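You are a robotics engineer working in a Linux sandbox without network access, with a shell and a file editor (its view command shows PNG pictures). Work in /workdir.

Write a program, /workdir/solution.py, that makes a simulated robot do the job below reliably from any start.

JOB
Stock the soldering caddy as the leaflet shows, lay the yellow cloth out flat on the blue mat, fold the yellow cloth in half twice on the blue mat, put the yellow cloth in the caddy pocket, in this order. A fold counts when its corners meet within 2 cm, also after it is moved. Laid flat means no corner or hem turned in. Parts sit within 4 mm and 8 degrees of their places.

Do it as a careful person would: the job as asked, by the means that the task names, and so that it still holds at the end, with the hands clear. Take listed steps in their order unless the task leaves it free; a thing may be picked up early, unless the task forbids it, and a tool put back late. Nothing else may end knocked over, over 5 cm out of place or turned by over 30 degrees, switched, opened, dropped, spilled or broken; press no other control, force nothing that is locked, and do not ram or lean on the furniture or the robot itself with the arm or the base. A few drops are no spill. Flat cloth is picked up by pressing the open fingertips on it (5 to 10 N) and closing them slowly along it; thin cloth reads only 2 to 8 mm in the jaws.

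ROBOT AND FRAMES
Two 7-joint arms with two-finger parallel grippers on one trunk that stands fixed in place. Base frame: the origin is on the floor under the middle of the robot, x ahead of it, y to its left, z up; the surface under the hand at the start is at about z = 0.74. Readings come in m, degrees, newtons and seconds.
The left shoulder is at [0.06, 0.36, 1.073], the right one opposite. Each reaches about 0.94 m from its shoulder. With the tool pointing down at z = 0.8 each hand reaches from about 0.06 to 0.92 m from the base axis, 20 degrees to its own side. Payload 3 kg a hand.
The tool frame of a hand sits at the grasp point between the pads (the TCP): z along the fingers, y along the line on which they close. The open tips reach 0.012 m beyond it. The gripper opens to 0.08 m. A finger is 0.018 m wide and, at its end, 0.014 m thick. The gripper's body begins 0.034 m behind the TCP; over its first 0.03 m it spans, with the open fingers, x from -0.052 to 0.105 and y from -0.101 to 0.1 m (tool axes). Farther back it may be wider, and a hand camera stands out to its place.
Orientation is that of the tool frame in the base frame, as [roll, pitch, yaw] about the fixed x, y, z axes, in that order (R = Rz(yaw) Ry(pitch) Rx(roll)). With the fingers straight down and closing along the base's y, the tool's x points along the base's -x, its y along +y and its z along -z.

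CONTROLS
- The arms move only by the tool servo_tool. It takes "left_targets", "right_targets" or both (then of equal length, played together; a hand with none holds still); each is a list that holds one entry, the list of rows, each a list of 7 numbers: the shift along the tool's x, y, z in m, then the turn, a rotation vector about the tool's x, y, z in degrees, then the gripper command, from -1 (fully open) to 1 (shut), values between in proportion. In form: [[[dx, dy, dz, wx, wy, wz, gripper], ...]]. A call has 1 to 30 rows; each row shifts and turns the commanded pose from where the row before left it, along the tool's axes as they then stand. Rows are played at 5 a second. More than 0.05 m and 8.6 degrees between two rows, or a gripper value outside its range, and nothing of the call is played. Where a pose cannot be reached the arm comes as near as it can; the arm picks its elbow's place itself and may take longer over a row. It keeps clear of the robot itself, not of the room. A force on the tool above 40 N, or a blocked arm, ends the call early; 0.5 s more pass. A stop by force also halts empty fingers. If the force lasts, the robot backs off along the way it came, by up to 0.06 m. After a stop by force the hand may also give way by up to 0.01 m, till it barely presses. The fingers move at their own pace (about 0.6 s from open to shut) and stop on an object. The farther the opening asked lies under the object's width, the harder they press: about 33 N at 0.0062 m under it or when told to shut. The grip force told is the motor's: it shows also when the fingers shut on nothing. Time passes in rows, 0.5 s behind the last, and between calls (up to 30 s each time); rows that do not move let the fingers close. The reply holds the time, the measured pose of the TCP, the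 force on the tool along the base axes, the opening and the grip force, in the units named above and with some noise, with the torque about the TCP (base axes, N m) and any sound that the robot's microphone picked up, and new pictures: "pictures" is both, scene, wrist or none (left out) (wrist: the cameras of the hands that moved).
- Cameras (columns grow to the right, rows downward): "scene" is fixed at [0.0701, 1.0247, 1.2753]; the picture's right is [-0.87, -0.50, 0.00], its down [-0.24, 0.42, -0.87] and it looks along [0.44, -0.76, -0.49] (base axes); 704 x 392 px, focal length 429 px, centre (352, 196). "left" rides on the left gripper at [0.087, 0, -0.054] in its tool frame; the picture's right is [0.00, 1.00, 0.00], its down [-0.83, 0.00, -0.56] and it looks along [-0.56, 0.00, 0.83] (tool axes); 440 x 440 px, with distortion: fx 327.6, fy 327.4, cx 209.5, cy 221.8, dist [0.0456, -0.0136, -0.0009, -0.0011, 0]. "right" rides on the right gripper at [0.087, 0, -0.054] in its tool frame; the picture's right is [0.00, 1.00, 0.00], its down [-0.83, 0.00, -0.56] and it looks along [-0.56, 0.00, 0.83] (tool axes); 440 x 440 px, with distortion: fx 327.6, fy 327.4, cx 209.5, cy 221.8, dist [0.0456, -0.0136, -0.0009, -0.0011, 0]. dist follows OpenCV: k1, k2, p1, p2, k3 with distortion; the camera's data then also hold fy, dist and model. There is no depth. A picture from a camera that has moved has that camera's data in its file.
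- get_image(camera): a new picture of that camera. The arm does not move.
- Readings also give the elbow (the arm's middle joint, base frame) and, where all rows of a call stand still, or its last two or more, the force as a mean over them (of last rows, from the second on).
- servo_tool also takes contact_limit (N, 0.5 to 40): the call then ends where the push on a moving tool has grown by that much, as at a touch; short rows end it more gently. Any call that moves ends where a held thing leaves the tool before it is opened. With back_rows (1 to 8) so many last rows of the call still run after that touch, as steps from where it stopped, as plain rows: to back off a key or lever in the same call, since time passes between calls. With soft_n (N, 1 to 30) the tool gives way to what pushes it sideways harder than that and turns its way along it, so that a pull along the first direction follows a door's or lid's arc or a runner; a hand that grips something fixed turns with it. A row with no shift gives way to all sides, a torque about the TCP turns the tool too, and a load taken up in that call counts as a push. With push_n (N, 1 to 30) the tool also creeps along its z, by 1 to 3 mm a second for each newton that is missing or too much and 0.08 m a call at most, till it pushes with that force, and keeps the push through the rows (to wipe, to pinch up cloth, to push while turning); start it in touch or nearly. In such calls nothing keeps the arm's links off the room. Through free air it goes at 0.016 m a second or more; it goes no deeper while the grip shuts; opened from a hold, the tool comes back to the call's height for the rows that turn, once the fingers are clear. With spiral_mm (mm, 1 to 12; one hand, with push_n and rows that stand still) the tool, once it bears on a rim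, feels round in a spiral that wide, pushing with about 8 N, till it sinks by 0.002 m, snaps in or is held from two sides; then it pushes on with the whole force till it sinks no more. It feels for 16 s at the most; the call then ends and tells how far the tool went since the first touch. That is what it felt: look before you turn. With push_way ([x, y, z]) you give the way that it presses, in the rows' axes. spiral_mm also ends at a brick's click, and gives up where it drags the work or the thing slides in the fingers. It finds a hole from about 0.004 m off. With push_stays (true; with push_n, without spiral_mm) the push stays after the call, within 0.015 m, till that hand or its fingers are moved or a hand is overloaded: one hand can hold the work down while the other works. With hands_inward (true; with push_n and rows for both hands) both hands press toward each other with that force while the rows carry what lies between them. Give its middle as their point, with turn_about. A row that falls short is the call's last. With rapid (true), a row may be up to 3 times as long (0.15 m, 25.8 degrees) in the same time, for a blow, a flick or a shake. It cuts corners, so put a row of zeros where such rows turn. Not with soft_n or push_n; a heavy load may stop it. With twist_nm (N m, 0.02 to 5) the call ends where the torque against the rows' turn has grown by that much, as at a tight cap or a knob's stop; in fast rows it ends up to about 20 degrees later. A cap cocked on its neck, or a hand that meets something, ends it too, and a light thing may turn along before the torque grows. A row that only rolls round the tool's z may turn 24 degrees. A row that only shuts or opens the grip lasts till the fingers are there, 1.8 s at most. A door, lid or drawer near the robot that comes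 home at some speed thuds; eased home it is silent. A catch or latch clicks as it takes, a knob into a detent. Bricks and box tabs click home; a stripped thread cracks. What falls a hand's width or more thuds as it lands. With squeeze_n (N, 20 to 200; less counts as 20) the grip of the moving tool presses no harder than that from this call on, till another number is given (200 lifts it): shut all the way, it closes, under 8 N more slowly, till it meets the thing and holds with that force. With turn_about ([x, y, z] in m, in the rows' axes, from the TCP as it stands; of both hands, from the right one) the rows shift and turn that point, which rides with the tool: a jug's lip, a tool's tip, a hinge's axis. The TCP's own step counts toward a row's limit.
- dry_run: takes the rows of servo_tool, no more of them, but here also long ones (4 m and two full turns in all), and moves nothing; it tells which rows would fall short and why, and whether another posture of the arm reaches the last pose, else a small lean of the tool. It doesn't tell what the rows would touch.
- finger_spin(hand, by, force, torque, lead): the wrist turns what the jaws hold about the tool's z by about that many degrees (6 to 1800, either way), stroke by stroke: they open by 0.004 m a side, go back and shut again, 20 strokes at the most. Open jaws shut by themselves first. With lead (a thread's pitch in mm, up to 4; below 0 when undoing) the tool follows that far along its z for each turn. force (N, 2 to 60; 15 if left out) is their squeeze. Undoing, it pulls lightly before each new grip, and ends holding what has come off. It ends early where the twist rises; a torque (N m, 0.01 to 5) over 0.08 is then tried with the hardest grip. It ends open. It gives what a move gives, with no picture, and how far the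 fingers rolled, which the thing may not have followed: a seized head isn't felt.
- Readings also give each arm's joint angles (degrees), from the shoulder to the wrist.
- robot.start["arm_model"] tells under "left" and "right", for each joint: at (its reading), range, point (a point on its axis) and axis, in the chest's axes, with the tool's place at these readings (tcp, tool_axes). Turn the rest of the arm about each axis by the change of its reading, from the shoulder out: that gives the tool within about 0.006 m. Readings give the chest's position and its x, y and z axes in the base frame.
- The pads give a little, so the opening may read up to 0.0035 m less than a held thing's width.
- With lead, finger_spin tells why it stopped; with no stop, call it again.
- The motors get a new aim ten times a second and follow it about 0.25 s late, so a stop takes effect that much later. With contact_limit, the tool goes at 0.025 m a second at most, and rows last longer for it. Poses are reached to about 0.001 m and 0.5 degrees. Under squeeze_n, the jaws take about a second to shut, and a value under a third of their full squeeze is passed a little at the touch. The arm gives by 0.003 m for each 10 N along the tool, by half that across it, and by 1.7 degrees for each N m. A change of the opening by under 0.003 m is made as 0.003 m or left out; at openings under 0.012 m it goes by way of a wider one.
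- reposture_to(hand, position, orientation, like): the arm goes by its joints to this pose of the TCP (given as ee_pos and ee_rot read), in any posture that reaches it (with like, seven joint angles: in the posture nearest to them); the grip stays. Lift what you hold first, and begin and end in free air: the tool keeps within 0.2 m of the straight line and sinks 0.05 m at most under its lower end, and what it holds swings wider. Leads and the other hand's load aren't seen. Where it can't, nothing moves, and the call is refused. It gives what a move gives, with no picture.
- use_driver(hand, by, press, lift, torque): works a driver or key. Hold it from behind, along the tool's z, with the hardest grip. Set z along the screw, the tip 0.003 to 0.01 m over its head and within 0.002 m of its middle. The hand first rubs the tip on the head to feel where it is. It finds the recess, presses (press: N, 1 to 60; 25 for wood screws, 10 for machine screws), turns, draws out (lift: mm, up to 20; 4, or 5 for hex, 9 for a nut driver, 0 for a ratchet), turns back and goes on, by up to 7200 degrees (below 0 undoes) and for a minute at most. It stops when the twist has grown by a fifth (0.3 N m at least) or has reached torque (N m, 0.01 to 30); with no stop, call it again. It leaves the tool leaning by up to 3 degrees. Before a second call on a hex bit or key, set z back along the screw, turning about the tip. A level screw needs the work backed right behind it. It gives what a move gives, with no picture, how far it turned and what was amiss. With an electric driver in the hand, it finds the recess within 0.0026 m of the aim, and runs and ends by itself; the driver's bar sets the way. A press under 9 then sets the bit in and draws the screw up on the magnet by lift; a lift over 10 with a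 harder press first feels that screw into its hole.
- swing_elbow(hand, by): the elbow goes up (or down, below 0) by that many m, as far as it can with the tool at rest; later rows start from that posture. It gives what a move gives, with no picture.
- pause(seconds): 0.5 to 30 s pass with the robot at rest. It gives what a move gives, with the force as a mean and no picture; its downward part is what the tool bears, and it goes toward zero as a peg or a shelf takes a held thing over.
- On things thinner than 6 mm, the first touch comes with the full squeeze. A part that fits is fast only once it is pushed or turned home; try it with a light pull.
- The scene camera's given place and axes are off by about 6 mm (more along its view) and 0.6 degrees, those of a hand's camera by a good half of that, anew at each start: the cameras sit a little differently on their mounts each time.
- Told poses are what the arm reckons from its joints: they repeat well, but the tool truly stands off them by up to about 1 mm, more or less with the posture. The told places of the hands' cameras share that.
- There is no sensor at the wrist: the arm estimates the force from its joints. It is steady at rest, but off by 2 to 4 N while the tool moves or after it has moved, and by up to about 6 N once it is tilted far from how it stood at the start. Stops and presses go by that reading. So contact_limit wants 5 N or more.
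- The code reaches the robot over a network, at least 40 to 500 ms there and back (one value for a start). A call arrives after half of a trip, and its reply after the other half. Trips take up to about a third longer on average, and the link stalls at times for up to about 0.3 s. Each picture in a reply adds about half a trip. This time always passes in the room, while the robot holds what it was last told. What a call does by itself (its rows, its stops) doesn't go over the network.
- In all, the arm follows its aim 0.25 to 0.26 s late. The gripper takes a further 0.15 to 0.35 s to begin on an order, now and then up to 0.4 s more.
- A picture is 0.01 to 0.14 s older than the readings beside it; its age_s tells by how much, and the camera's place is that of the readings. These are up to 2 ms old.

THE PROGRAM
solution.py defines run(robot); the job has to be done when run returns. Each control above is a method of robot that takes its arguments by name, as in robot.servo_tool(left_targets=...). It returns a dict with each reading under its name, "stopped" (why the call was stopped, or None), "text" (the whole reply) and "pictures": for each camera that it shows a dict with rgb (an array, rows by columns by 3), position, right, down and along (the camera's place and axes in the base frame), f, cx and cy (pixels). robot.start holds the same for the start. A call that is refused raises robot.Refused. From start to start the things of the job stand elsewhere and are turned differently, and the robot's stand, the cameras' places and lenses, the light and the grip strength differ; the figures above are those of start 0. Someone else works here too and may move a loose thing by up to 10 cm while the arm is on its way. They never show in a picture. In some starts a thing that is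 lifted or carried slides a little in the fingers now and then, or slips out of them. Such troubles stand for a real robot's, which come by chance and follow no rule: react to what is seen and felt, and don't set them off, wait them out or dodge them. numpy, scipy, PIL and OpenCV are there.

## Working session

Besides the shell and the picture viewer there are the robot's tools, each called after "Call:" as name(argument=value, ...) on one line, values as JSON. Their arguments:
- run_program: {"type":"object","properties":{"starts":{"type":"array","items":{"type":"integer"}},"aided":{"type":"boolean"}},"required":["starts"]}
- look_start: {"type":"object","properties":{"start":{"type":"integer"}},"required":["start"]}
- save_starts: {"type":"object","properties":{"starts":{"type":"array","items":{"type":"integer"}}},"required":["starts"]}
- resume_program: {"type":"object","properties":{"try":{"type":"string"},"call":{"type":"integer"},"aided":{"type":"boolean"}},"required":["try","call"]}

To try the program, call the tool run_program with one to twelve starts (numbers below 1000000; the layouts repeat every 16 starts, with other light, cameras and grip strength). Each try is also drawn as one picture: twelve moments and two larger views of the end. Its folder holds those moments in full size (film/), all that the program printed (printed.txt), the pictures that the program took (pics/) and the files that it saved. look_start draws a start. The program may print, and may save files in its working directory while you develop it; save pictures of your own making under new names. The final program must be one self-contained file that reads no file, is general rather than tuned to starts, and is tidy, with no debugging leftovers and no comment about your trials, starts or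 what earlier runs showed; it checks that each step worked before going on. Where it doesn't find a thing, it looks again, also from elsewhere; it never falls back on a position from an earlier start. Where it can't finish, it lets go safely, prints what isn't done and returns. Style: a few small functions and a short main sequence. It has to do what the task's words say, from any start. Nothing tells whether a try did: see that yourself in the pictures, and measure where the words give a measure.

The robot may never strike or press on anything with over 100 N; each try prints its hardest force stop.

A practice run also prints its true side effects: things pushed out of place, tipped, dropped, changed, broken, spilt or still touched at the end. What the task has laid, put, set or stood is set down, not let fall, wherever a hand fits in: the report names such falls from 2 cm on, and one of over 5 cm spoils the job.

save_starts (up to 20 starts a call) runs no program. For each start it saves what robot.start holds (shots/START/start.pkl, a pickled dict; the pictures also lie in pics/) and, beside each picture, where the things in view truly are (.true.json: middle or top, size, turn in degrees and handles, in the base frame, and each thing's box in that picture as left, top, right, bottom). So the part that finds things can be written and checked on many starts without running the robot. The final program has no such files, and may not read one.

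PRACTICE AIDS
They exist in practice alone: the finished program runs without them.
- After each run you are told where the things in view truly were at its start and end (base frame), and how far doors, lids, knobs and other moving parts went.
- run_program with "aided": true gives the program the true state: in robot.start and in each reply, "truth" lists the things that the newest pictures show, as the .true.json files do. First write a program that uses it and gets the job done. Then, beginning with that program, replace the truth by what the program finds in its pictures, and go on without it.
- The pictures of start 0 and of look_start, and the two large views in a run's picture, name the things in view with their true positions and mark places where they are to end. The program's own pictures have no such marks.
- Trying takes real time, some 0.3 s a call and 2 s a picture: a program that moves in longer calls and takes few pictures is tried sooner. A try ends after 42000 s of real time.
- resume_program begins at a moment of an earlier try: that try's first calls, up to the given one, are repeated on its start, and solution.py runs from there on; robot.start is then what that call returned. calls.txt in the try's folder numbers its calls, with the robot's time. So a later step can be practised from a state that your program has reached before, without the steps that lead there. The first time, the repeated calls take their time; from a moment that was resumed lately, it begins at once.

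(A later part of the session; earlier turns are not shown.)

```bash
cd /workdir && ls && wc -l src/*.py exp/dbg.py exp/e28.py && cat b.sh
```

```text
__pycache__
b.sh
build.sh
ds.pkl
ed.py
exp
fake.py
flat.pkl
keep001.pkl
keep002.pkl
keep003.pkl
keep004.pkl
keep005.pkl
keep006.pkl
keep007.pkl
keep008.pkl
keep009.pkl
keep010.pkl
keep011.pkl
keep012.pkl
keep013.pkl
keep014.pkl
keep015.pkl
keep016.pkl
keep017.pkl
keep018.pkl
keep019.pkl
keep020.pkl
keep021.pkl
keep022.pkl
keep023.pkl
keep024.pkl
keep025.pkl
keep026.pkl
keep027.pkl
keep028.pkl
keep029.pkl
keep030.pkl
keep031.pkl
keep032.pkl
lc.sh
ld.py
lg.sh
log.txt
lr.sh
m.py
mp.py
off.py
pics
pk.py
runs
seq.py
shots
solution.py
src
start0
t_at.py
t_box.py
t_caddy0.py
t_cal.py
t_cls.py
t_col.py
t_conv.py
t_corner.py
t_dbg.py
t_dry.py
t_dry2.py
t_ds.py
t_dsf.py
t_dsv.py
t_ear.py
t_far.py
t_find.py
t_flat.py
t_flat2.py
t_flat3.py
t_flaw.py
t_fold.py
t_force.py
t_gap.py
t_gate.py
t_hem.py
t_hov.py
t_hs.py
t_hs2.py
t_lip.py
t_loop.py
t_once.py
t_once2.py
t_ops.py
t_pairs.py
t_peek.py
t_pic.py
t_pin.py
t_place.py
t_plan.py
t_plan2.py
t_plan3.py
t_pocket.py
t_pocket2.py
t_prof.py
t_rel.py
t_res.py
t_res2.py
t_seq.py
t_shear.py
t_shear2.py
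t_side.py
t_smoke.py
t_smoke2.py
t_smoke3.py
t_ter.py
t_top.py
t_track.py
t_track2.py
t_trail.py
t_train.py
t_train2.py
t_unc.py
t_why.py
t_zoom.py
top.py
tp.py
v
   309 src/a_core.py
   116 src/b_view.py
    52 src/b_view_old.py
    31 src/c_bench.py
    31 src/c_bench_old.py
   100 src/c_parts.py
    96 src/core0.py
    94 src/d_bench.py
   146 src/d_find.py
   148 src/d_find_047.py
   365 src/d_stock.py
   358 src/d_stock_047.py
   285 src/e_cloth.py
   151 src/e_shape.py
    77 src/e_shape_028.py
    93 src/e_shape_033.py
   120 src/e_shape_038.py
   127 src/e_shape_047.py
   629 src/f_cloth.py
   256 src/f_cloth_021.py
   317 src/f_cloth_024.py
   356 src/f_cloth_028.py
   368 src/f_cloth_033.py
   474 src/f_cloth_038.py
   528 src/f_cloth_039.py
   560 src/f_cloth_040.py
   592 src/f_cloth_043.py
   571 src/f_cloth_044.py
   588 src/f_cloth_047.py
    21 src/g_main.py
    34 src/view0.py
    30 exp/dbg.py
    30 exp/e28.py
  8053 total
#!/bin/bash
./build.sh src/a_core.py src/b_view.py exp/dbg.py src/c_parts.py src/d_find.py src/d_bench.py src/d_stock.py src/e_shape.py src/f_cloth.py src/g_main.py "$@"
```

```bash
cd /workdir && cat src/f_cloth.py
```

```text
# ---------------------------------------------------------------- the cloth: taking it and laying it

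BITE, GAP, INSET = 0.045, 0.008, 0.009
THICK, RIDGE = 0.002, 0.044
LIP, ONCE_OFF, TWICE_OFF, STOWED_OFF = 0.0095, 0.007, 0.009, 0.018
EMPTY, TWOFOLD, FOURFOLD = 0.0009, 0.0018, 0.0026


class Pinch:
    """A grip on the cloth's edge: one finger on the mat outside it, the other on the cloth."""

    def __init__(self, hand, point, normal, to_partner, layers=1, lean=None, bite=BITE):
        self.hand, self.point, self.normal, self.layers = hand, point, normal, layers
        self.bite, self.wide, self.floor = bite, bite + GAP, 0.0
        self.calm, self.least = (-0.2, EMPTY) if layers == 1 else (0.0, 0.003 if hand == "left" else 0.0015)
        self.inward = across(normal) * np.sign(across(normal) @ to_partner)
        self.yaw = heading(self.inward)
        if lean is None:
            lean = np.interp(norm(to_partner), [0.13, 0.22], [14 if hand == "left" else 22, 0])
        self.upright = leaned(tool(self.yaw), self.inward, lean)
        self.R = leaned(self.upright, -normal, 0.4 + 1.6 * layers)
        self.start, self.end = point - normal * (bite - GAP) / 2, point - normal * (bite - 0.006)

    def pose(self, xy, height, turned=0.0, trail=0.0):
        """The pose that has the shut fingertips at a height over the mat; trail swings them to the far side."""
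        R = turn(UP, turned) @ turn(np.r_[self.inward * (1 if self.hand == "left" else -1), 0], trail) @ self.upright
        R = in_reach(self.hand, above(xy, height + 0.012), R)[1]
        return above(xy, height + tip_depth(R, 0.002)), R

    def pressing(self, height, shut=0.0):
        """The pose that has the fingertips at a height over the cloth, open or shut by a share."""
        xy = self.start + (self.end - self.start) * shut
        R = in_reach(self.hand, above(xy, self.floor + height + 0.016), self.R)[1]
        return above(xy, self.floor + THICK * self.layers + height + tip_depth(R, self.wide * (1 - shut))), R

    def margin(self, terrain):
        """The least room that the reach, the mat's edge and the things on the bench leave to this grip."""
        p = above(self.start, self.floor + 0.004 + tip_depth(self.R, self.wide))
        wrist = abs(nearest(self.yaw - easy_yaw(self.hand, p), 0))
        reach = min(reach_left(self.hand, above(xy, 0.014), self.R) for xy in (self.start, self.end))
        on_mat = (self.point + self.normal * (GAP + 0.014) - terrain.bench.corner)[0] + 0.008
        return min(reach + 0.01, on_mat, (150 - wrist) / 1000, self.stretch() - self.calm, terrain.room_for_hand((p, self.R), self.wide))

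    def stretch(self):
        """How far the arm is out beyond the folded postures in which a pressing hand chatters."""
        return norm(self.end - 0.21 * self.R[:2, 2] - SHOULDER[self.hand][:2]) - 0.47


class Ridge(Pinch):
    """A grip with both fingers on the cloth, which rises between them along the line to the other hand."""

    def __init__(self, hand, point, to_partner, layers, leans):
        super().__init__(hand, point, across(unit(to_partner)), to_partner, layers)
        self.start = self.end = point
        self.wide, self.calm, self.least = RIDGE, 0.02, TWOFOLD
        for lean in leans:
            self.R = self.upright = leaned(tool(self.yaw), to_partner, lean)
            if self.stretch() > 0.06:
                break


class HemRidge(Ridge):
    """The left hand's ridge at the hems of two layers: it lands nearly upright, and then tips onto the lower one."""

    def __init__(self, hem, to_partner):
        super().__init__("left", hem + to_partner * 0.002, to_partner, 2, [6])
        self.upright, self.least = leaned(self.R, to_partner, 16), FOURFOLD


class Lip(Pinch):
    """A grip on both faces of a hem that stands up; the fingers pass over one that lies flat."""

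    def __init__(self, hand, corner, normal, inward):
        super().__init__(hand, corner + inward * 0.013, normal, inward)
        self.start = self.end = self.point - self.normal * 0.014
        self.wide, self.R = 0.04, self.upright


def edge_grips(left, right, outward, leans=(None, None), **options):
    """Both hands' grips on the edge between two corners."""
    along = unit(left - right)
    left, right = left - along * INSET, right + along * INSET
    return [Pinch("left", left, outward, right - left, lean=leans[0], **options),
            Pinch("right", right, outward, left - right, lean=leans[1], **options)]


def sheet_grips(corners):
    """Both ends of the open cloth's middle line."""
    left, right = corners[:2].mean(0), corners[2:].mean(0)
    way = unit(right - left)
    return [Ridge("left", left + way * 0.018, way, 1, [0]), Ridge("right", right - way * 0.018, -way, 1, [0, 8, 15, 22])]


def strip_grips(hem, spine):
    """Both ends of the strip's middle line."""
    way = unit(spine - hem)
    return [HemRidge(hem, way), Ridge("right", spine - way * 0.012, -way, 2, [24])]


def stack_grips(corners, bite=0.037):
    """Both ends of the folded cloth's near edge."""
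    return edge_grips(corners[0], corners[3], across(unit(corners[0] - corners[3])), (5, 24), layers=4, bite=bite)


def elbow_room(grips):
    return min(arms_apart(*((above(xy, 0.014), g.R) for g, xy in zip(grips, places)))
               for places in ([g.start for g in grips], [g.end for g in grips]))


def come_over(rig, grips):
    """Brings the open hands just over their grips, the left one from its own side."""
    if all(g.hand == "left" for g in grips):
        rig.travel("right", *RIGHT_REST)
    for g in grips[::-1]:
        p, R = g.pressing(0.12)
        aside = [0, 0.12, 0.03] if g.hand == "left" and len(grips) > 1 else 0
        if not rig.go({g.hand: [in_reach(g.hand, p + aside, g.R) + (g.wide,)]}):
            return False
    return rig.go({g.hand: [g.pressing(height) for height in (0.08, 0.035, 0.02, 0.012, 0.008)] for g in grips})


def stroke(rig, grip, shift, tip):
    """Presses both hands down, while the left one slides inward or tips about its fingertips."""
    (p, R), steps = rig.pose("left"), np.clip(np.arange(8) / 5, 0, 1)
    axes = [leaned(R, grip.inward, tip * s) for s in steps]
    track = [(p + (R - S)[:, 2] * 0.012 + np.r_[grip.inward * shift * s, 0], S, grip.wide) for s, S in zip(steps, axes)]
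    rig.play({"left": track, "right": [(*rig.pose("right"), grip.wide)] * 8}, push_n=7, squeeze_n=200)


def hem_shown(rig, grip):
    """How far the cloth reaches out behind the middles of the left fingertips, at the one where it is least."""
    view, (p, R), behind = rig.view("left"), rig.pose("left"), np.arange(0.04, 0, -0.0005)
    tips = [above(p + R @ [0, side * 0.029, 0.012], 0) for side in (1, -1)]
    on_cloth = [sample(yellow(view), view.pixels(tip - np.outer(behind, np.r_[grip.inward, 0]))) > 0.5 for tip in tips]
    return min(max(behind[seen], default=0) for seen in on_cloth)


def bare_lower_hem(rig, grip):
    """Slides the top layer back till enough of the hem below it shows, and tips the fingers onto that."""
    slid, more = 0.0, 0.01
    stroke(rig, grip, 0, 0)
    while more > 0.002 and slid < 0.024:
        stroke(rig, grip, more, 0)
        slid, more = slid + more, min(0.0125 - hem_shown(rig, grip), 0.007)
        log("  hem lacks", more)  #DEV
    stroke(rig, grip, 0, 16)


def slide_back(rig, grip):
    """Holds the ridge lightly, and draws its outer layer back out to the hem of the inner one."""
    (p, R), out = raised(rig.pose("left"), 0.003), -np.r_[grip.inward, 0]
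    rig.play({"left": [(p + out * s, R, 0.006) for s in np.r_[[0] * 4, np.linspace(0, 0.008, 5), 0.008]]})
    say(rig, "slid back")  #DEV


def gather(rig, grips):
    """Presses the open fingers on the cloth and shuts them slowly."""
    hands, least = [g.hand for g in grips], 0.01 + THICK * grips[-1].layers
    for attempt in range(3):
        wide = min(grips[0].wide, max(rig.width(hand) for hand in hands))
        openings = np.r_[[wide] * 6, np.arange(wide - 0.0045, least + 0.001, -0.0045), [least] * 2]
        shifts = (wide - np.r_[wide, wide, openings[:-2]]) / 2
        stop = rig.play({g.hand: [(rig.pose(g.hand)[0] + np.r_[unit(g.end - g.start), 0] * s, rig.pose(g.hand)[1], opening)
                                  for s, opening in zip(shifts, openings)] for g in grips}, push_n=7, squeeze_n=200)
        if not stop or max(rig.width(hand) for hand in hands) < 0.02:
            break
    if isinstance(grips[0], HemRidge):
        slide_back(rig, grips[0])
    rig.play({hand: [(*raised(rig.pose(hand), 0.001), 0)] * 4 for hand in hands})


def pinch_up(rig, grips):
    """Takes the cloth by these grips; lets go again unless all hands hold all its layers."""
    hands = [g.hand for g in grips]
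    if come_over(rig, grips):
        if isinstance(grips[0], HemRidge):
            bare_lower_hem(rig, grips[0])
        gather(rig, grips)
        for g in grips:
            if rig.width(g.hand) < min(g.least, TWOFOLD) and rig.go({g.hand: [g.pressing(up) + (g.wide,) for up in (0.012, 0.02, 0.02, 0.012, 0.008)]}):
                log("  REGRIP", g.hand)  #DEV
                gather(rig, [g])
        say(rig, "pinched %s %d stretch %s" % (type(grips[0]).__name__, grips[-1].layers, np.round([g.stretch() for g in grips], 2)), hands)  #DEV
        if all(rig.width(g.hand) > g.least for g in grips):
            return True
    log("  PINCH FAILED")  #DEV
    back_off(rig, hands)
    return False


def take_by_faces(rig, grips):
    """Shuts the fingers just over the cloth, on an edge that stands up; gives the grips that hold it."""
    if not come_over(rig, grips):
        return []
    shares = np.r_[0, np.linspace(0, 1, 8), 1, 1, 1]
    rig.play({g.hand: [g.pressing(0.004, late) + (g.wide * (1 - s),) for s, late in zip(shares, np.r_[0, shares])] for g in grips})
    say(rig, "lip grip %d" % grips[0].layers, [g.hand for g in grips])  #DEV
    return [g for g in grips if rig.width(g.hand) > g.least]


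def back_off(rig, hands):
    rig.play({hand: [(*raised(rig.pose(hand), up), 0.04) for up in (0.003, 0.004, 0.005, 0.02, 0.05, 0.09)] for hand in hands})


class Carry:
    """The hands that hold the cloth; they move as one, given by their middle and the heading along the held edge."""

    def __init__(self, rig, grips):
        self.rig, self.grips, self.hands = rig, grips, [g.hand for g in grips]
        places = [rig.pose(g.hand)[0][:2] if rig else g.end for g in grips]
        self.start, self.half = np.mean(places, 0), norm(places[0] - places[-1]) / 2
        self.line = nearest(heading(places[0] - places[-1] if self.half else across(grips[0].normal)), 80)

    def poses(self, middle, height, line, trail=0):
        return [g.pose(middle + toward(line) * self.half * side, height, line - self.line, trail) for g, side in zip(self.grips, (1, -1))]

    def move(self, stages, speed, **options):
        return self.rig.move(dict(zip(self.hands, zip(*(self.poses(*stage) for stage in stages)))), speed, **options)

    def lift(self, over, to, height, line):
        """Peels the cloth off the mat and takes it, hanging, to a place."""
        over = (self.start + over) / 2
        stages = [(self.start, 0.04, self.line), (over, height * 0.7, self.line)]
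        stages += [(over + (to - over) * s, height + 0.02, self.line + (line - self.line) * s) for s in (0.2, 0.4, 0.6, 0.8, 1)]
        self.move(stages + [(to, height, line)] * 3, 0.18, pictures=PICS)

    def tighten(self, middle, height, line, most):
        """Parts the hands, each by so much at the most, till the cloth between them is taut."""
        track, before = [], self.half
        for self.half in np.arange(before, np.clip(0.139, before, before + most) + 0.003, 0.0025):
            track.append([pose + (self.rig.opening[hand],) for hand, pose in zip(HANDS, self.poses(middle, height, line))])
        stop = self.rig.play(dict(zip(HANDS, zip(*track))), contact_limit=6)
        self.half = norm(self.rig.pose("left")[0] - self.rig.pose("right")[0]) / 2 - 0.003 * bool(stop)
        say(self.rig, "tightened %.3f to %.3f" % (2 * before, 2 * self.half))  #DEV

    def lay(self, hem, way, length, line):
        """Lays most of the hanging length along a way, the trailing hem ending at a place."""
        stages = (-0.05, length + 0.012), (-0.01, length - 0.008), (length - 0.02, 0.035)
        self.move([(hem + way * ahead, height, line) for ahead, height in stages], 0.12)

    def is_flipped(self, way, line):
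        """Whether cloth that is laid along a way comes to lie the other side up."""
        return toward(heading(self.grips[0].normal) + line - self.line) @ way < 0

    def let_go(self, way, flipped, wide=BITE + GAP):
        """Opens the fingers so that the cloth between them unrolls along the way; a hem that is turned over is wiped open."""
        if flipped:
            steps = [(0, 0, 0.03), (0, 0, 0.03)] + [(s, 0, 0.03) for s in np.arange(0.014, wide + 0.022, 0.012)]
        else:
            opening = np.linspace(0.02, wide, 5)
            steps = [(s / 2, 0, w) for s, w in zip(np.r_[0, 0, opening], np.r_[opening, wide, wide])]
        steps += [(steps[-1][0], up, steps[-1][2]) for up in (0.02, 0.05)]
        tracks = {hand: [] for hand in self.hands}
        for hand, (s, up, opening) in itertools.product(self.hands, steps):
            p, R = self.rig.pose(hand)
            q, S = in_reach(hand, p + np.r_[way * s, up], R)
            tracks[hand].append((q + UP * (tip_depth(S, opening) - tip_depth(R, 0.002)), S, opening))
        self.rig.play(tracks, pictures=PICS)


# ---------------------------------------------------------------- the cloth: where to lay it

def room_on_mat(terrain, corners):
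    x, y = (corners - terrain.bench.corner).T
    hems = np.linspace(corners, np.roll(corners, 1, 0), 12).reshape(-1, 2)
    room = terrain.room(np.c_[hems, [MAT + 0.003] * len(hems)])
    return min(x.min() - 0.005, y.min() + 0.405, room.min() - 0.012 - np.mean(room < 0))


def carry_margins(terrain, grips, line, stages):
    """The room for both hands at these stages (middle, height, how far they may lean to reach) of laying the cloth."""
    carry = Carry(None, grips)
    for middle, height, lean in stages:
        for g, side in zip(grips, (1, -1)):
            yield lean + reach_left(g.hand, above(middle + toward(line) * carry.half * side, height), turn(UP, line - carry.line) @ g.upright)
        poses = carry.poses(middle, height, line)
        yield 2 * (arms_apart(*poses) - 0.04)
        yield from (2 * terrain.room_for_hand(pose, 0.03) for pose in poses)


def grip_margins(terrain, grips):
    yield from (g.stretch() - g.calm for g in grips)
    yield 2 * (elbow_room(grips) - 0.04)
    yield from (g.margin(terrain) for g in grips)


def flat_margins(terrain, middle, u):
    """The room for laying the open cloth, for taking its far edge and for taking its middle line."""
    corners = corners_of(middle, u, SIDE, SIDE)
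    yield room_on_mat(terrain, corners)
    yield from grip_margins(terrain, sheet_grips(corners))
< truncated lines 292-352 >
...ove(end - way * back, 0.38), R)]})
    rig.move({hand: [in_reach(hand, above(end - way * back * s, z), R) for s, z in ((0.85, 0.31), (0.55, 0.19), (0.1, 0.045), (0, 0.03))]})
    Carry(rig, [grip]).let_go(way, R[:2, 1] @ way * (grip.upright[:2, 1] @ grip.normal) < 0, 0.03)
    return end + way * BITE / 2


def sweep(rig, terrain, shape, tried):
    """Draws the cloth out by its best tip."""
    grips = []
    for i, grip in tip_grips(shape, shape.is_folded()):
        worth = shape.corner(i)[1] + 8 * norm(shape[i] - shape.middle) - sum(norm(shape[i] - p) < 0.06 for p in tried)
        worth += 0.2 * (grip.hand == "right") - abs(nearest(grip.yaw - easy_yaw(grip.hand, above(shape[i], 0)), 0)) / 1000
        grips.append((worth + 30 * min(grip.margin(terrain), 0) - 2 * (grip.margin(terrain) < 0) + 6 * min(grip.stretch(), 0), grip))
    grip = max(grips, key=lambda pair: pair[0])[1]
    log("  sweep", grip.hand, grip.point, shape.is_folded())  #DEV
    return tried[-2:] + [draw_out(rig, terrain.bench, shape, grip)]


def fetch_back(rig, terrain, shape):
    """Draws cloth that lies on the caddy or its board back onto the mat."""
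    spots = [shape.middle + (point - shape.middle) * s for point in shape.ring[::20] for s in (0.2, 0.5, 0.7)]
    grips = [Ridge("right", spot, toward(yaw), 4, [0]) for spot in spots for yaw in (0, 45, 90)]
    for grip in grips:
        grip.floor = terrain.heights[terrain.cell(grip.point)] - MAT
    log("  fetch back")  #DEV
    return [draw_out(rig, terrain.bench, shape, max(grips, key=lambda grip: grip.margin(terrain)))]


def beside(shape, tip, side):
    """The place on the outline next to a tip at which to grip it, and the outward normal there."""
    point, normal = shape.line(tip + 2 * side, tip + 14 * side)
    return point + across(normal) * side * (INSET - 0.016), normal


def spread_choices(shape):
    """Pairs of places on the outline to lift the cloth by, each with its worth; the first is at a corner."""
    looks = {i: shape.corner(i)[1] for i in shape.tips}
    for i, s, k in itertools.product(shape.tips, (-1, 1), range(60, 200)):
        j = i + k * s
        length, other = norm(shape[j] - shape[i]), looks.get(j % len(shape.ring))
        if other is not None and -0.06 < length - SIDE < 0.02:
            worth = looks[i] + other + (0.2 + looks[i] * other) * np.exp(-((length - SIDE + 0.005) / 0.02) ** 2)
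            yield worth - 8 * shape.waviness(i, j), beside(shape, i, s), beside(shape, j, -s)
        elif k % 4 == 0 and 0.14 < length < 0.28 and shape.waviness(j - 14, j + 14) < 0.008:
            worth = 1.5 * looks[i] - 2 * abs(length - 0.22) - 10 * shape.waviness(j - 14, j + 14)
            yield worth - 5 * shape.waviness(i, j), beside(shape, i, s), shape.line(j - 9, j + 9)


def plan_spread(terrain, shape, tried):
    """The best two grips that the hands can take, and the hand that has the corner; far edges come to lie flatter."""
    plans = []
    for (worth, *places), hands in itertools.product(spread_choices(shape), (HANDS, HANDS[::-1])):
        apart = places[0][0] - places[1][0]
        grips = sorted((Pinch(h, *place, apart * s) for h, place, s in zip(hands, places, (-1, 1))), key=lambda g: g.hand)
        line = nearest(heading(grips[0].end - grips[1].end), 80)
        if -5 < line < 182:
            worth -= abs(line - 90) / 400 + sum(0.25 * (norm(g.point - p) < 0.05) for g in grips for p in tried)
            worth += 0.15 * (hands[0] == "left") + 2 * shape.area / SIDE ** 2 * all(g.normal @ toward(line - 90) > 0 for g in grips)
            plans.append((worth + 4 * sum(min(g.stretch(), 0) for g in grips), grips, hands[0]))
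    for worth, grips, lead in sorted(plans, key=lambda plan: -plan[0]):
        if worth > -0.3 and min(g.margin(terrain) for g in grips) > 0 and elbow_room(grips) > 0.055:
            log("  plan", worth, lead, np.array([g.point for g in grips]), elbow_room(grips))  #DEV
            return grips, lead


def spread(rig, shape, place, tried, grips, lead):
    """Lifts the cloth with both hands till it hangs free, and lays it down from far to near."""
    if not pinch_up(rig, grips):
        return tried + [g.point for g in grips] * 2
    carry, (middle, u) = Carry(rig, grips), place
    line, length = heading(u) + 90, SIDE - BITE
    carry.lift(shape.middle, middle + u * 0.1, length + 0.04, line)
    carry.tighten(middle + u * 0.1, length + 0.04, line, 0.07)
    rest = max(SIDE / 2 - INSET - carry.half - 0.015, 0)
    end = middle - u * (length - SIDE / 2) + toward(line) * (rest if lead == "left" else -rest)
    length += min(rest, 0.025)
    carry.move([(end + u * (length - 0.03), length + 0.035, line)] * 3, 0.18)
    carry.lay(end + u * length, -u, length, line)
    carry.move([(end, 0.005, line)], 0.1)
    log("  laid flipped", carry.is_flipped(-u, line))  #DEV
    carry.let_go(-u, carry.is_flipped(-u, line))
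    return [rig.pose(hand)[0][:2] for hand in HANDS]


def wipe(rig, terrain, hand, corner, out, length):
    """Strokes a corner outward with shut fingertips, just clear of the mat."""
    stages = [(length, 0.13), (length, 0.03), (length, 0.012), (length, 0.0035), (0.012, 0.0035), (0.007, 0.0035), (0.007, 0.012)]
    strokes = []
    for yaw in heading(out) + np.arange(0, 360, 45):
        axes = [in_reach(hand, above(corner - out * back, 0.014), tool(yaw))[1] for back, _ in stages]
        poses = [(above(corner - out * back, height + tip_depth(R, 0)), R, 0) for (back, height), R in zip(stages, axes)]
        room = min(min(terrain.room_for_hand(pose[:2], 0), reach_left(hand, *pose[:2]) + 0.01, 0.015) for pose in poses[3:6])
        strokes.append((room - abs(nearest(yaw - easy_yaw(hand, poses[0][0]), 0)) / 20000, poses))
    room, poses = max(strokes, key=lambda stroke: stroke[0])
    log("  wipe", hand, corner, length, room)  #DEV
    if room > 0 and rig.go({hand: poses[:2]}):
        rig.move({hand: poses[2:]}, 0.06)
    rig.lift([hand], 0.14)


def smooth(rig, terrain, shape, u):
    """Wipes out the corners that are turned in; gives the shape as seen from right above it then."""
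    for look in range(3):
        shape = look_at_cloth(rig, terrain.bench, shape.middle)
        corners = shape.corners(u)
        missing = shape.missing(corners)
        shape.flaw()  #DEV
        if look == 2 or not 0.008 + 0.002 * look < missing.max() < 0.04:
            return shape
        for i in (i for i in (2, 3, 0, 1) if missing[i] > 0.008):
            park(rig, terrain.bench, HANDS[i < 2])
            wipe(rig, terrain, HANDS[i >= 2], corners[i], unit(corners[i] - shape.middle), 2 * missing[i] + 0.04)


def uncurl(rig, terrain, left, right, u, lipped):
    """Takes the hem between two corners by its faces where it stands up; bends it over along u and lays it back."""
    along = unit(left - right)
    grips = itertools.compress([Lip("left", left, -u, -along), Lip("right", right, -u, along)], lipped)
    grips = [g for g in grips if terrain.room_for_hand(g.pressing(0.004), g.wide) > -0.003]
    if all(g.hand == "right" for g in grips):
        park(rig, terrain.bench, "left")
    held = take_by_faces(rig, grips) if grips else []
    for g in set(grips) - set(held):
        back_off(rig, [g.hand])
        park(rig, terrain.bench, g.hand)
    if held:
        carry, way = Carry(rig, held), u if len(held) > 1 else 0.7 * u + 0.4 * held[0].inward
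        arc = [(carry.start + way * s, height, carry.line) for s, height in ((0.005, 0.025), (0.05, 0.055), (0.11, 0.06), (0.17, 0.022))]
        carry.move(arc + [(carry.start + way * 0.18, 0.01, carry.line)] * 3 + arc[::-1] + [(carry.start - u * 0.004, 0.017, carry.line)], 0.12)
        carry.let_go(np.zeros(2), False, 0.04)


def flatten_corners(rig, terrain, shape, u):
    """Uncurls the corners that stand up; gives the shape then, and how high the highest corner still stands."""
    for look in range(3):
        corners = shape.corners(u)
        heights = corner_heights(rig, terrain.bench, shape, corners)
        if look == 2 or heights.max() < LIP + 0.001 * look:
            return shape, heights.max()
        for left, right, side in ((1, 2, -1), (0, 3, 1)):
            lipped = heights[[left, right]] > LIP
            if lipped.any():
                uncurl(rig, terrain, corners[left], corners[right], -across(unit(corners[left] - corners[right])) * side, lipped)
        shape = look_at_cloth(rig, terrain.bench, shape.middle)


def lay_flat(rig, terrain, place):
    """Works the cloth open step by step; gives its corners once it lies flat where it can be folded."""
    tried, areas, allowed = [], [], 0.0105
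    for attempt in range(30):
        shape = look_at_cloth(rig, terrain.bench)
        if shape.flaw() < 0.032:
            shape = smooth(rig, terrain, shape, place[1])
        if shape.flaw() < 0.022:
            shape, lip = flatten_corners(rig, terrain, shape, place[1])
            corners = shape.corners(place[1])
            log("  gate", shape.flaw(), shape.shortfall(corners), lip, allowed)  #DEV
            log("  ridge margins", np.round(list(grip_margins(terrain, sheet_grips(corners))), 3))  #DEV
            if max(shape.flaw(), shape.shortfall(corners), 0.9 * lip) < allowed and min(grip_margins(terrain, sheet_grips(corners))) > -0.005:
                return corners
            allowed = min(allowed + 0.001, 0.016)
        areas.append(shape.area / SIDE ** 2)
        stuck = len(areas) > 9 or len(areas) > 2 and max(areas[-2:]) < min(areas[-3] + 0.03, 0.8)
        plan = areas[-1] > 0.3 and not stuck and not shape.is_folded() and plan_spread(terrain, shape, tried)
        if plan:
            tried = spread(rig, shape, place, tried, *plan)
        elif shape.middle[1] > terrain.bench.corner[1] + 0.02:
            tried, areas = fetch_back(rig, terrain, look_at_cloth(rig, terrain.bench, terrain.bench.pocket, 0.02)), []
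        else:
            tried, areas = sweep(rig, terrain, shape, tried), []
    raise Unfinished("the cloth could not be laid flat")


# ---------------------------------------------------------------- the cloth: folding it

# Stages of laying the cloth down: how far the hands are ahead of the hems' place, how high, and how far their tips trail.
FIRST_FOLD = (-0.053, 0.1375, 0), (-0.01, 0.1175, 0), (0.1005, 0.03, 0), (0.1275, 0.008, 0)
SECOND_FOLD = (-0.075, 0.1375, 0), (-0.035, 0.1175, 10), (0.07, 0.055, 26), (0.126, 0.036, 28), (0.124, 0.022, 15), (0.12, 0.012, 0)
STOWING = (-0.068, 0.157, 0), (-0.02, 0.145, 10), (0.04, 0.1, 24), (0.09, 0.07, 28), (0.128, 0.052, 28), (0.126, 0.038, 15), (0.123, 0.026, 0)


def drape(rig, grips, hem, way, stages):
    """Lifts the cloth by a ridge till its halves hang together, and drags them along a way as it lays them down."""
    carry, line = Carry(rig, grips), nearest(heading(way) + 90, 80, 180)
    start, height = hem + way * (stages[0][0] - 0.003), stages[0][1] + 0.008
    carry.lift(carry.start, start, height, line)
    carry.tighten(start, height, line, 0.06 * carry.half)
    gaps("hanging")  #DEV
    stages = [(hem + way * ahead, height, line, trail) for ahead, height, trail in stages]
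    carry.move(stages[:3], 0.12)
    gaps("comb")  #DEV
    carry.move(stages[3:], 0.08, pictures=PICS)
    gaps("draped")  #DEV
    carry.let_go(way, False, 0.045)


def fold_once(rig, corners, place):
    """Folds the flat cloth into a strip; tells whether the hands got hold of it."""
    grips, (middle, u) = sheet_grips(corners), place
    aimed(grips)  #DEV
    if not pinch_up(rig, grips):
        return False
    drape(rig, grips, middle + across(u) * SIDE / 4, -across(u), FIRST_FOLD)
    return True


def fold_again(rig, bench, strip, place):
    """Folds the strip into a square if its layers match; tells whether the hands got hold of both."""
    for attempt in range(2):
        shape = look_at_cloth(rig, bench, strip[0], 0.003)
        gaps("ONCE")  #DEV
        if shape.mismatch(strip[1], SIDE, SIDE / 2) > ONCE_OFF:
            return False
        corners, (middle, u) = shape.corners(strip[1]), place
        way = -across(unit(corners[1] - corners[0]))
        inside = corners[:2].mean(0) + way * SIDE / 4
        grips = strip_grips(shape.edge(inside, -way), shape.edge(inside, way))
        if pinch_up(rig, grips):
            drape(rig, grips, middle + u * SIDE / 4, -u, SECOND_FOLD)
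            return True
    return False


def take_stack(rig, corners, standing):
    """Takes the folded cloth by its spine, by the faces while that stands up; gives the grips if both hands hold it."""
    grips = stack_grips(corners, 0.03 if standing else 0.037)
    if not standing:
        return pinch_up(rig, grips) and grips
    for g in grips:
        g.R = g.upright
    if len(take_by_faces(rig, grips)) == 2:
        return grips
    back_off(rig, HANDS)


def lay_in_pocket(rig, bench, grips, middle):
    """Lifts the folded cloth and draws it into the pocket over the far rim, which combs its layers back."""
    carry, hem = Carry(rig, grips), bench.pocket + [0.07, -0.004]
    carry.lift(middle, hem - [STOWING[0][0], 0], 0.19, 90)
    gaps("carried")  #DEV
    carry.move([(hem - [ahead, 0], height, 90, trail) for ahead, height, trail in STOWING], 0.1, pictures=PICS)
    gaps("down")  #DEV
    carry.let_go(toward(180), False, 0.028)


def into_pocket(rig, bench, place):
    """Puts the cloth into the pocket if it is folded neatly; tells whether it lies there as neatly."""
    for attempt in range(3):
        shape = look_at_cloth(rig, bench, place[0], 0.005)
        gaps("TWICE")  #DEV
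        if shape.mismatch(place[1], SIDE / 2, SIDE / 2) > TWICE_OFF:
            return False
        peek(rig, bench, shape, place[1])  #DEV
        grips = take_stack(rig, shape.corners(place[1]), attempt == 0)
        if grips:
            gaps("stack")  #DEV
            lay_in_pocket(rig, bench, grips, shape.middle)
            shape = look_at_cloth(rig, bench, bench.pocket, HOLE_FLOOR - MAT + 0.005)
            gaps("POCKET")  #DEV
            log("  inside", abs(shape.ring - bench.pocket).max())  #DEV
            peek(rig, bench, shape, toward(0))  #DEV
            return shape.mismatch(toward(0), SIDE / 2, SIDE / 2) < STOWED_OFF and abs(shape.ring - bench.pocket).max() < 0.108
    return False


def stow_cloth(rig, bench):
    """Lays the cloth flat, folds it twice and puts it into the pocket; begins anew where the layers don't match."""
    look_at_cloth(rig, bench)
    terrain = Terrain(bench, bench.solids())
    rig.keep_off = terrain.keep_off
    flat = best_place(terrain, range(0, 31, 5), flat_margins)
    strip = best_place(terrain, range(30, 61, 5), strip_margins)
    stack = best_place(terrain, range(0, 41, 10), stack_margins, 0.27)
    for attempt in range(8):
        corners = lay_flat(rig, terrain, flat)
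        if fold_once(rig, corners, strip) and fold_again(rig, bench, strip, stack) and into_pocket(rig, bench, stack):
            return
    raise Unfinished("the cloth could not be folded neatly")
```

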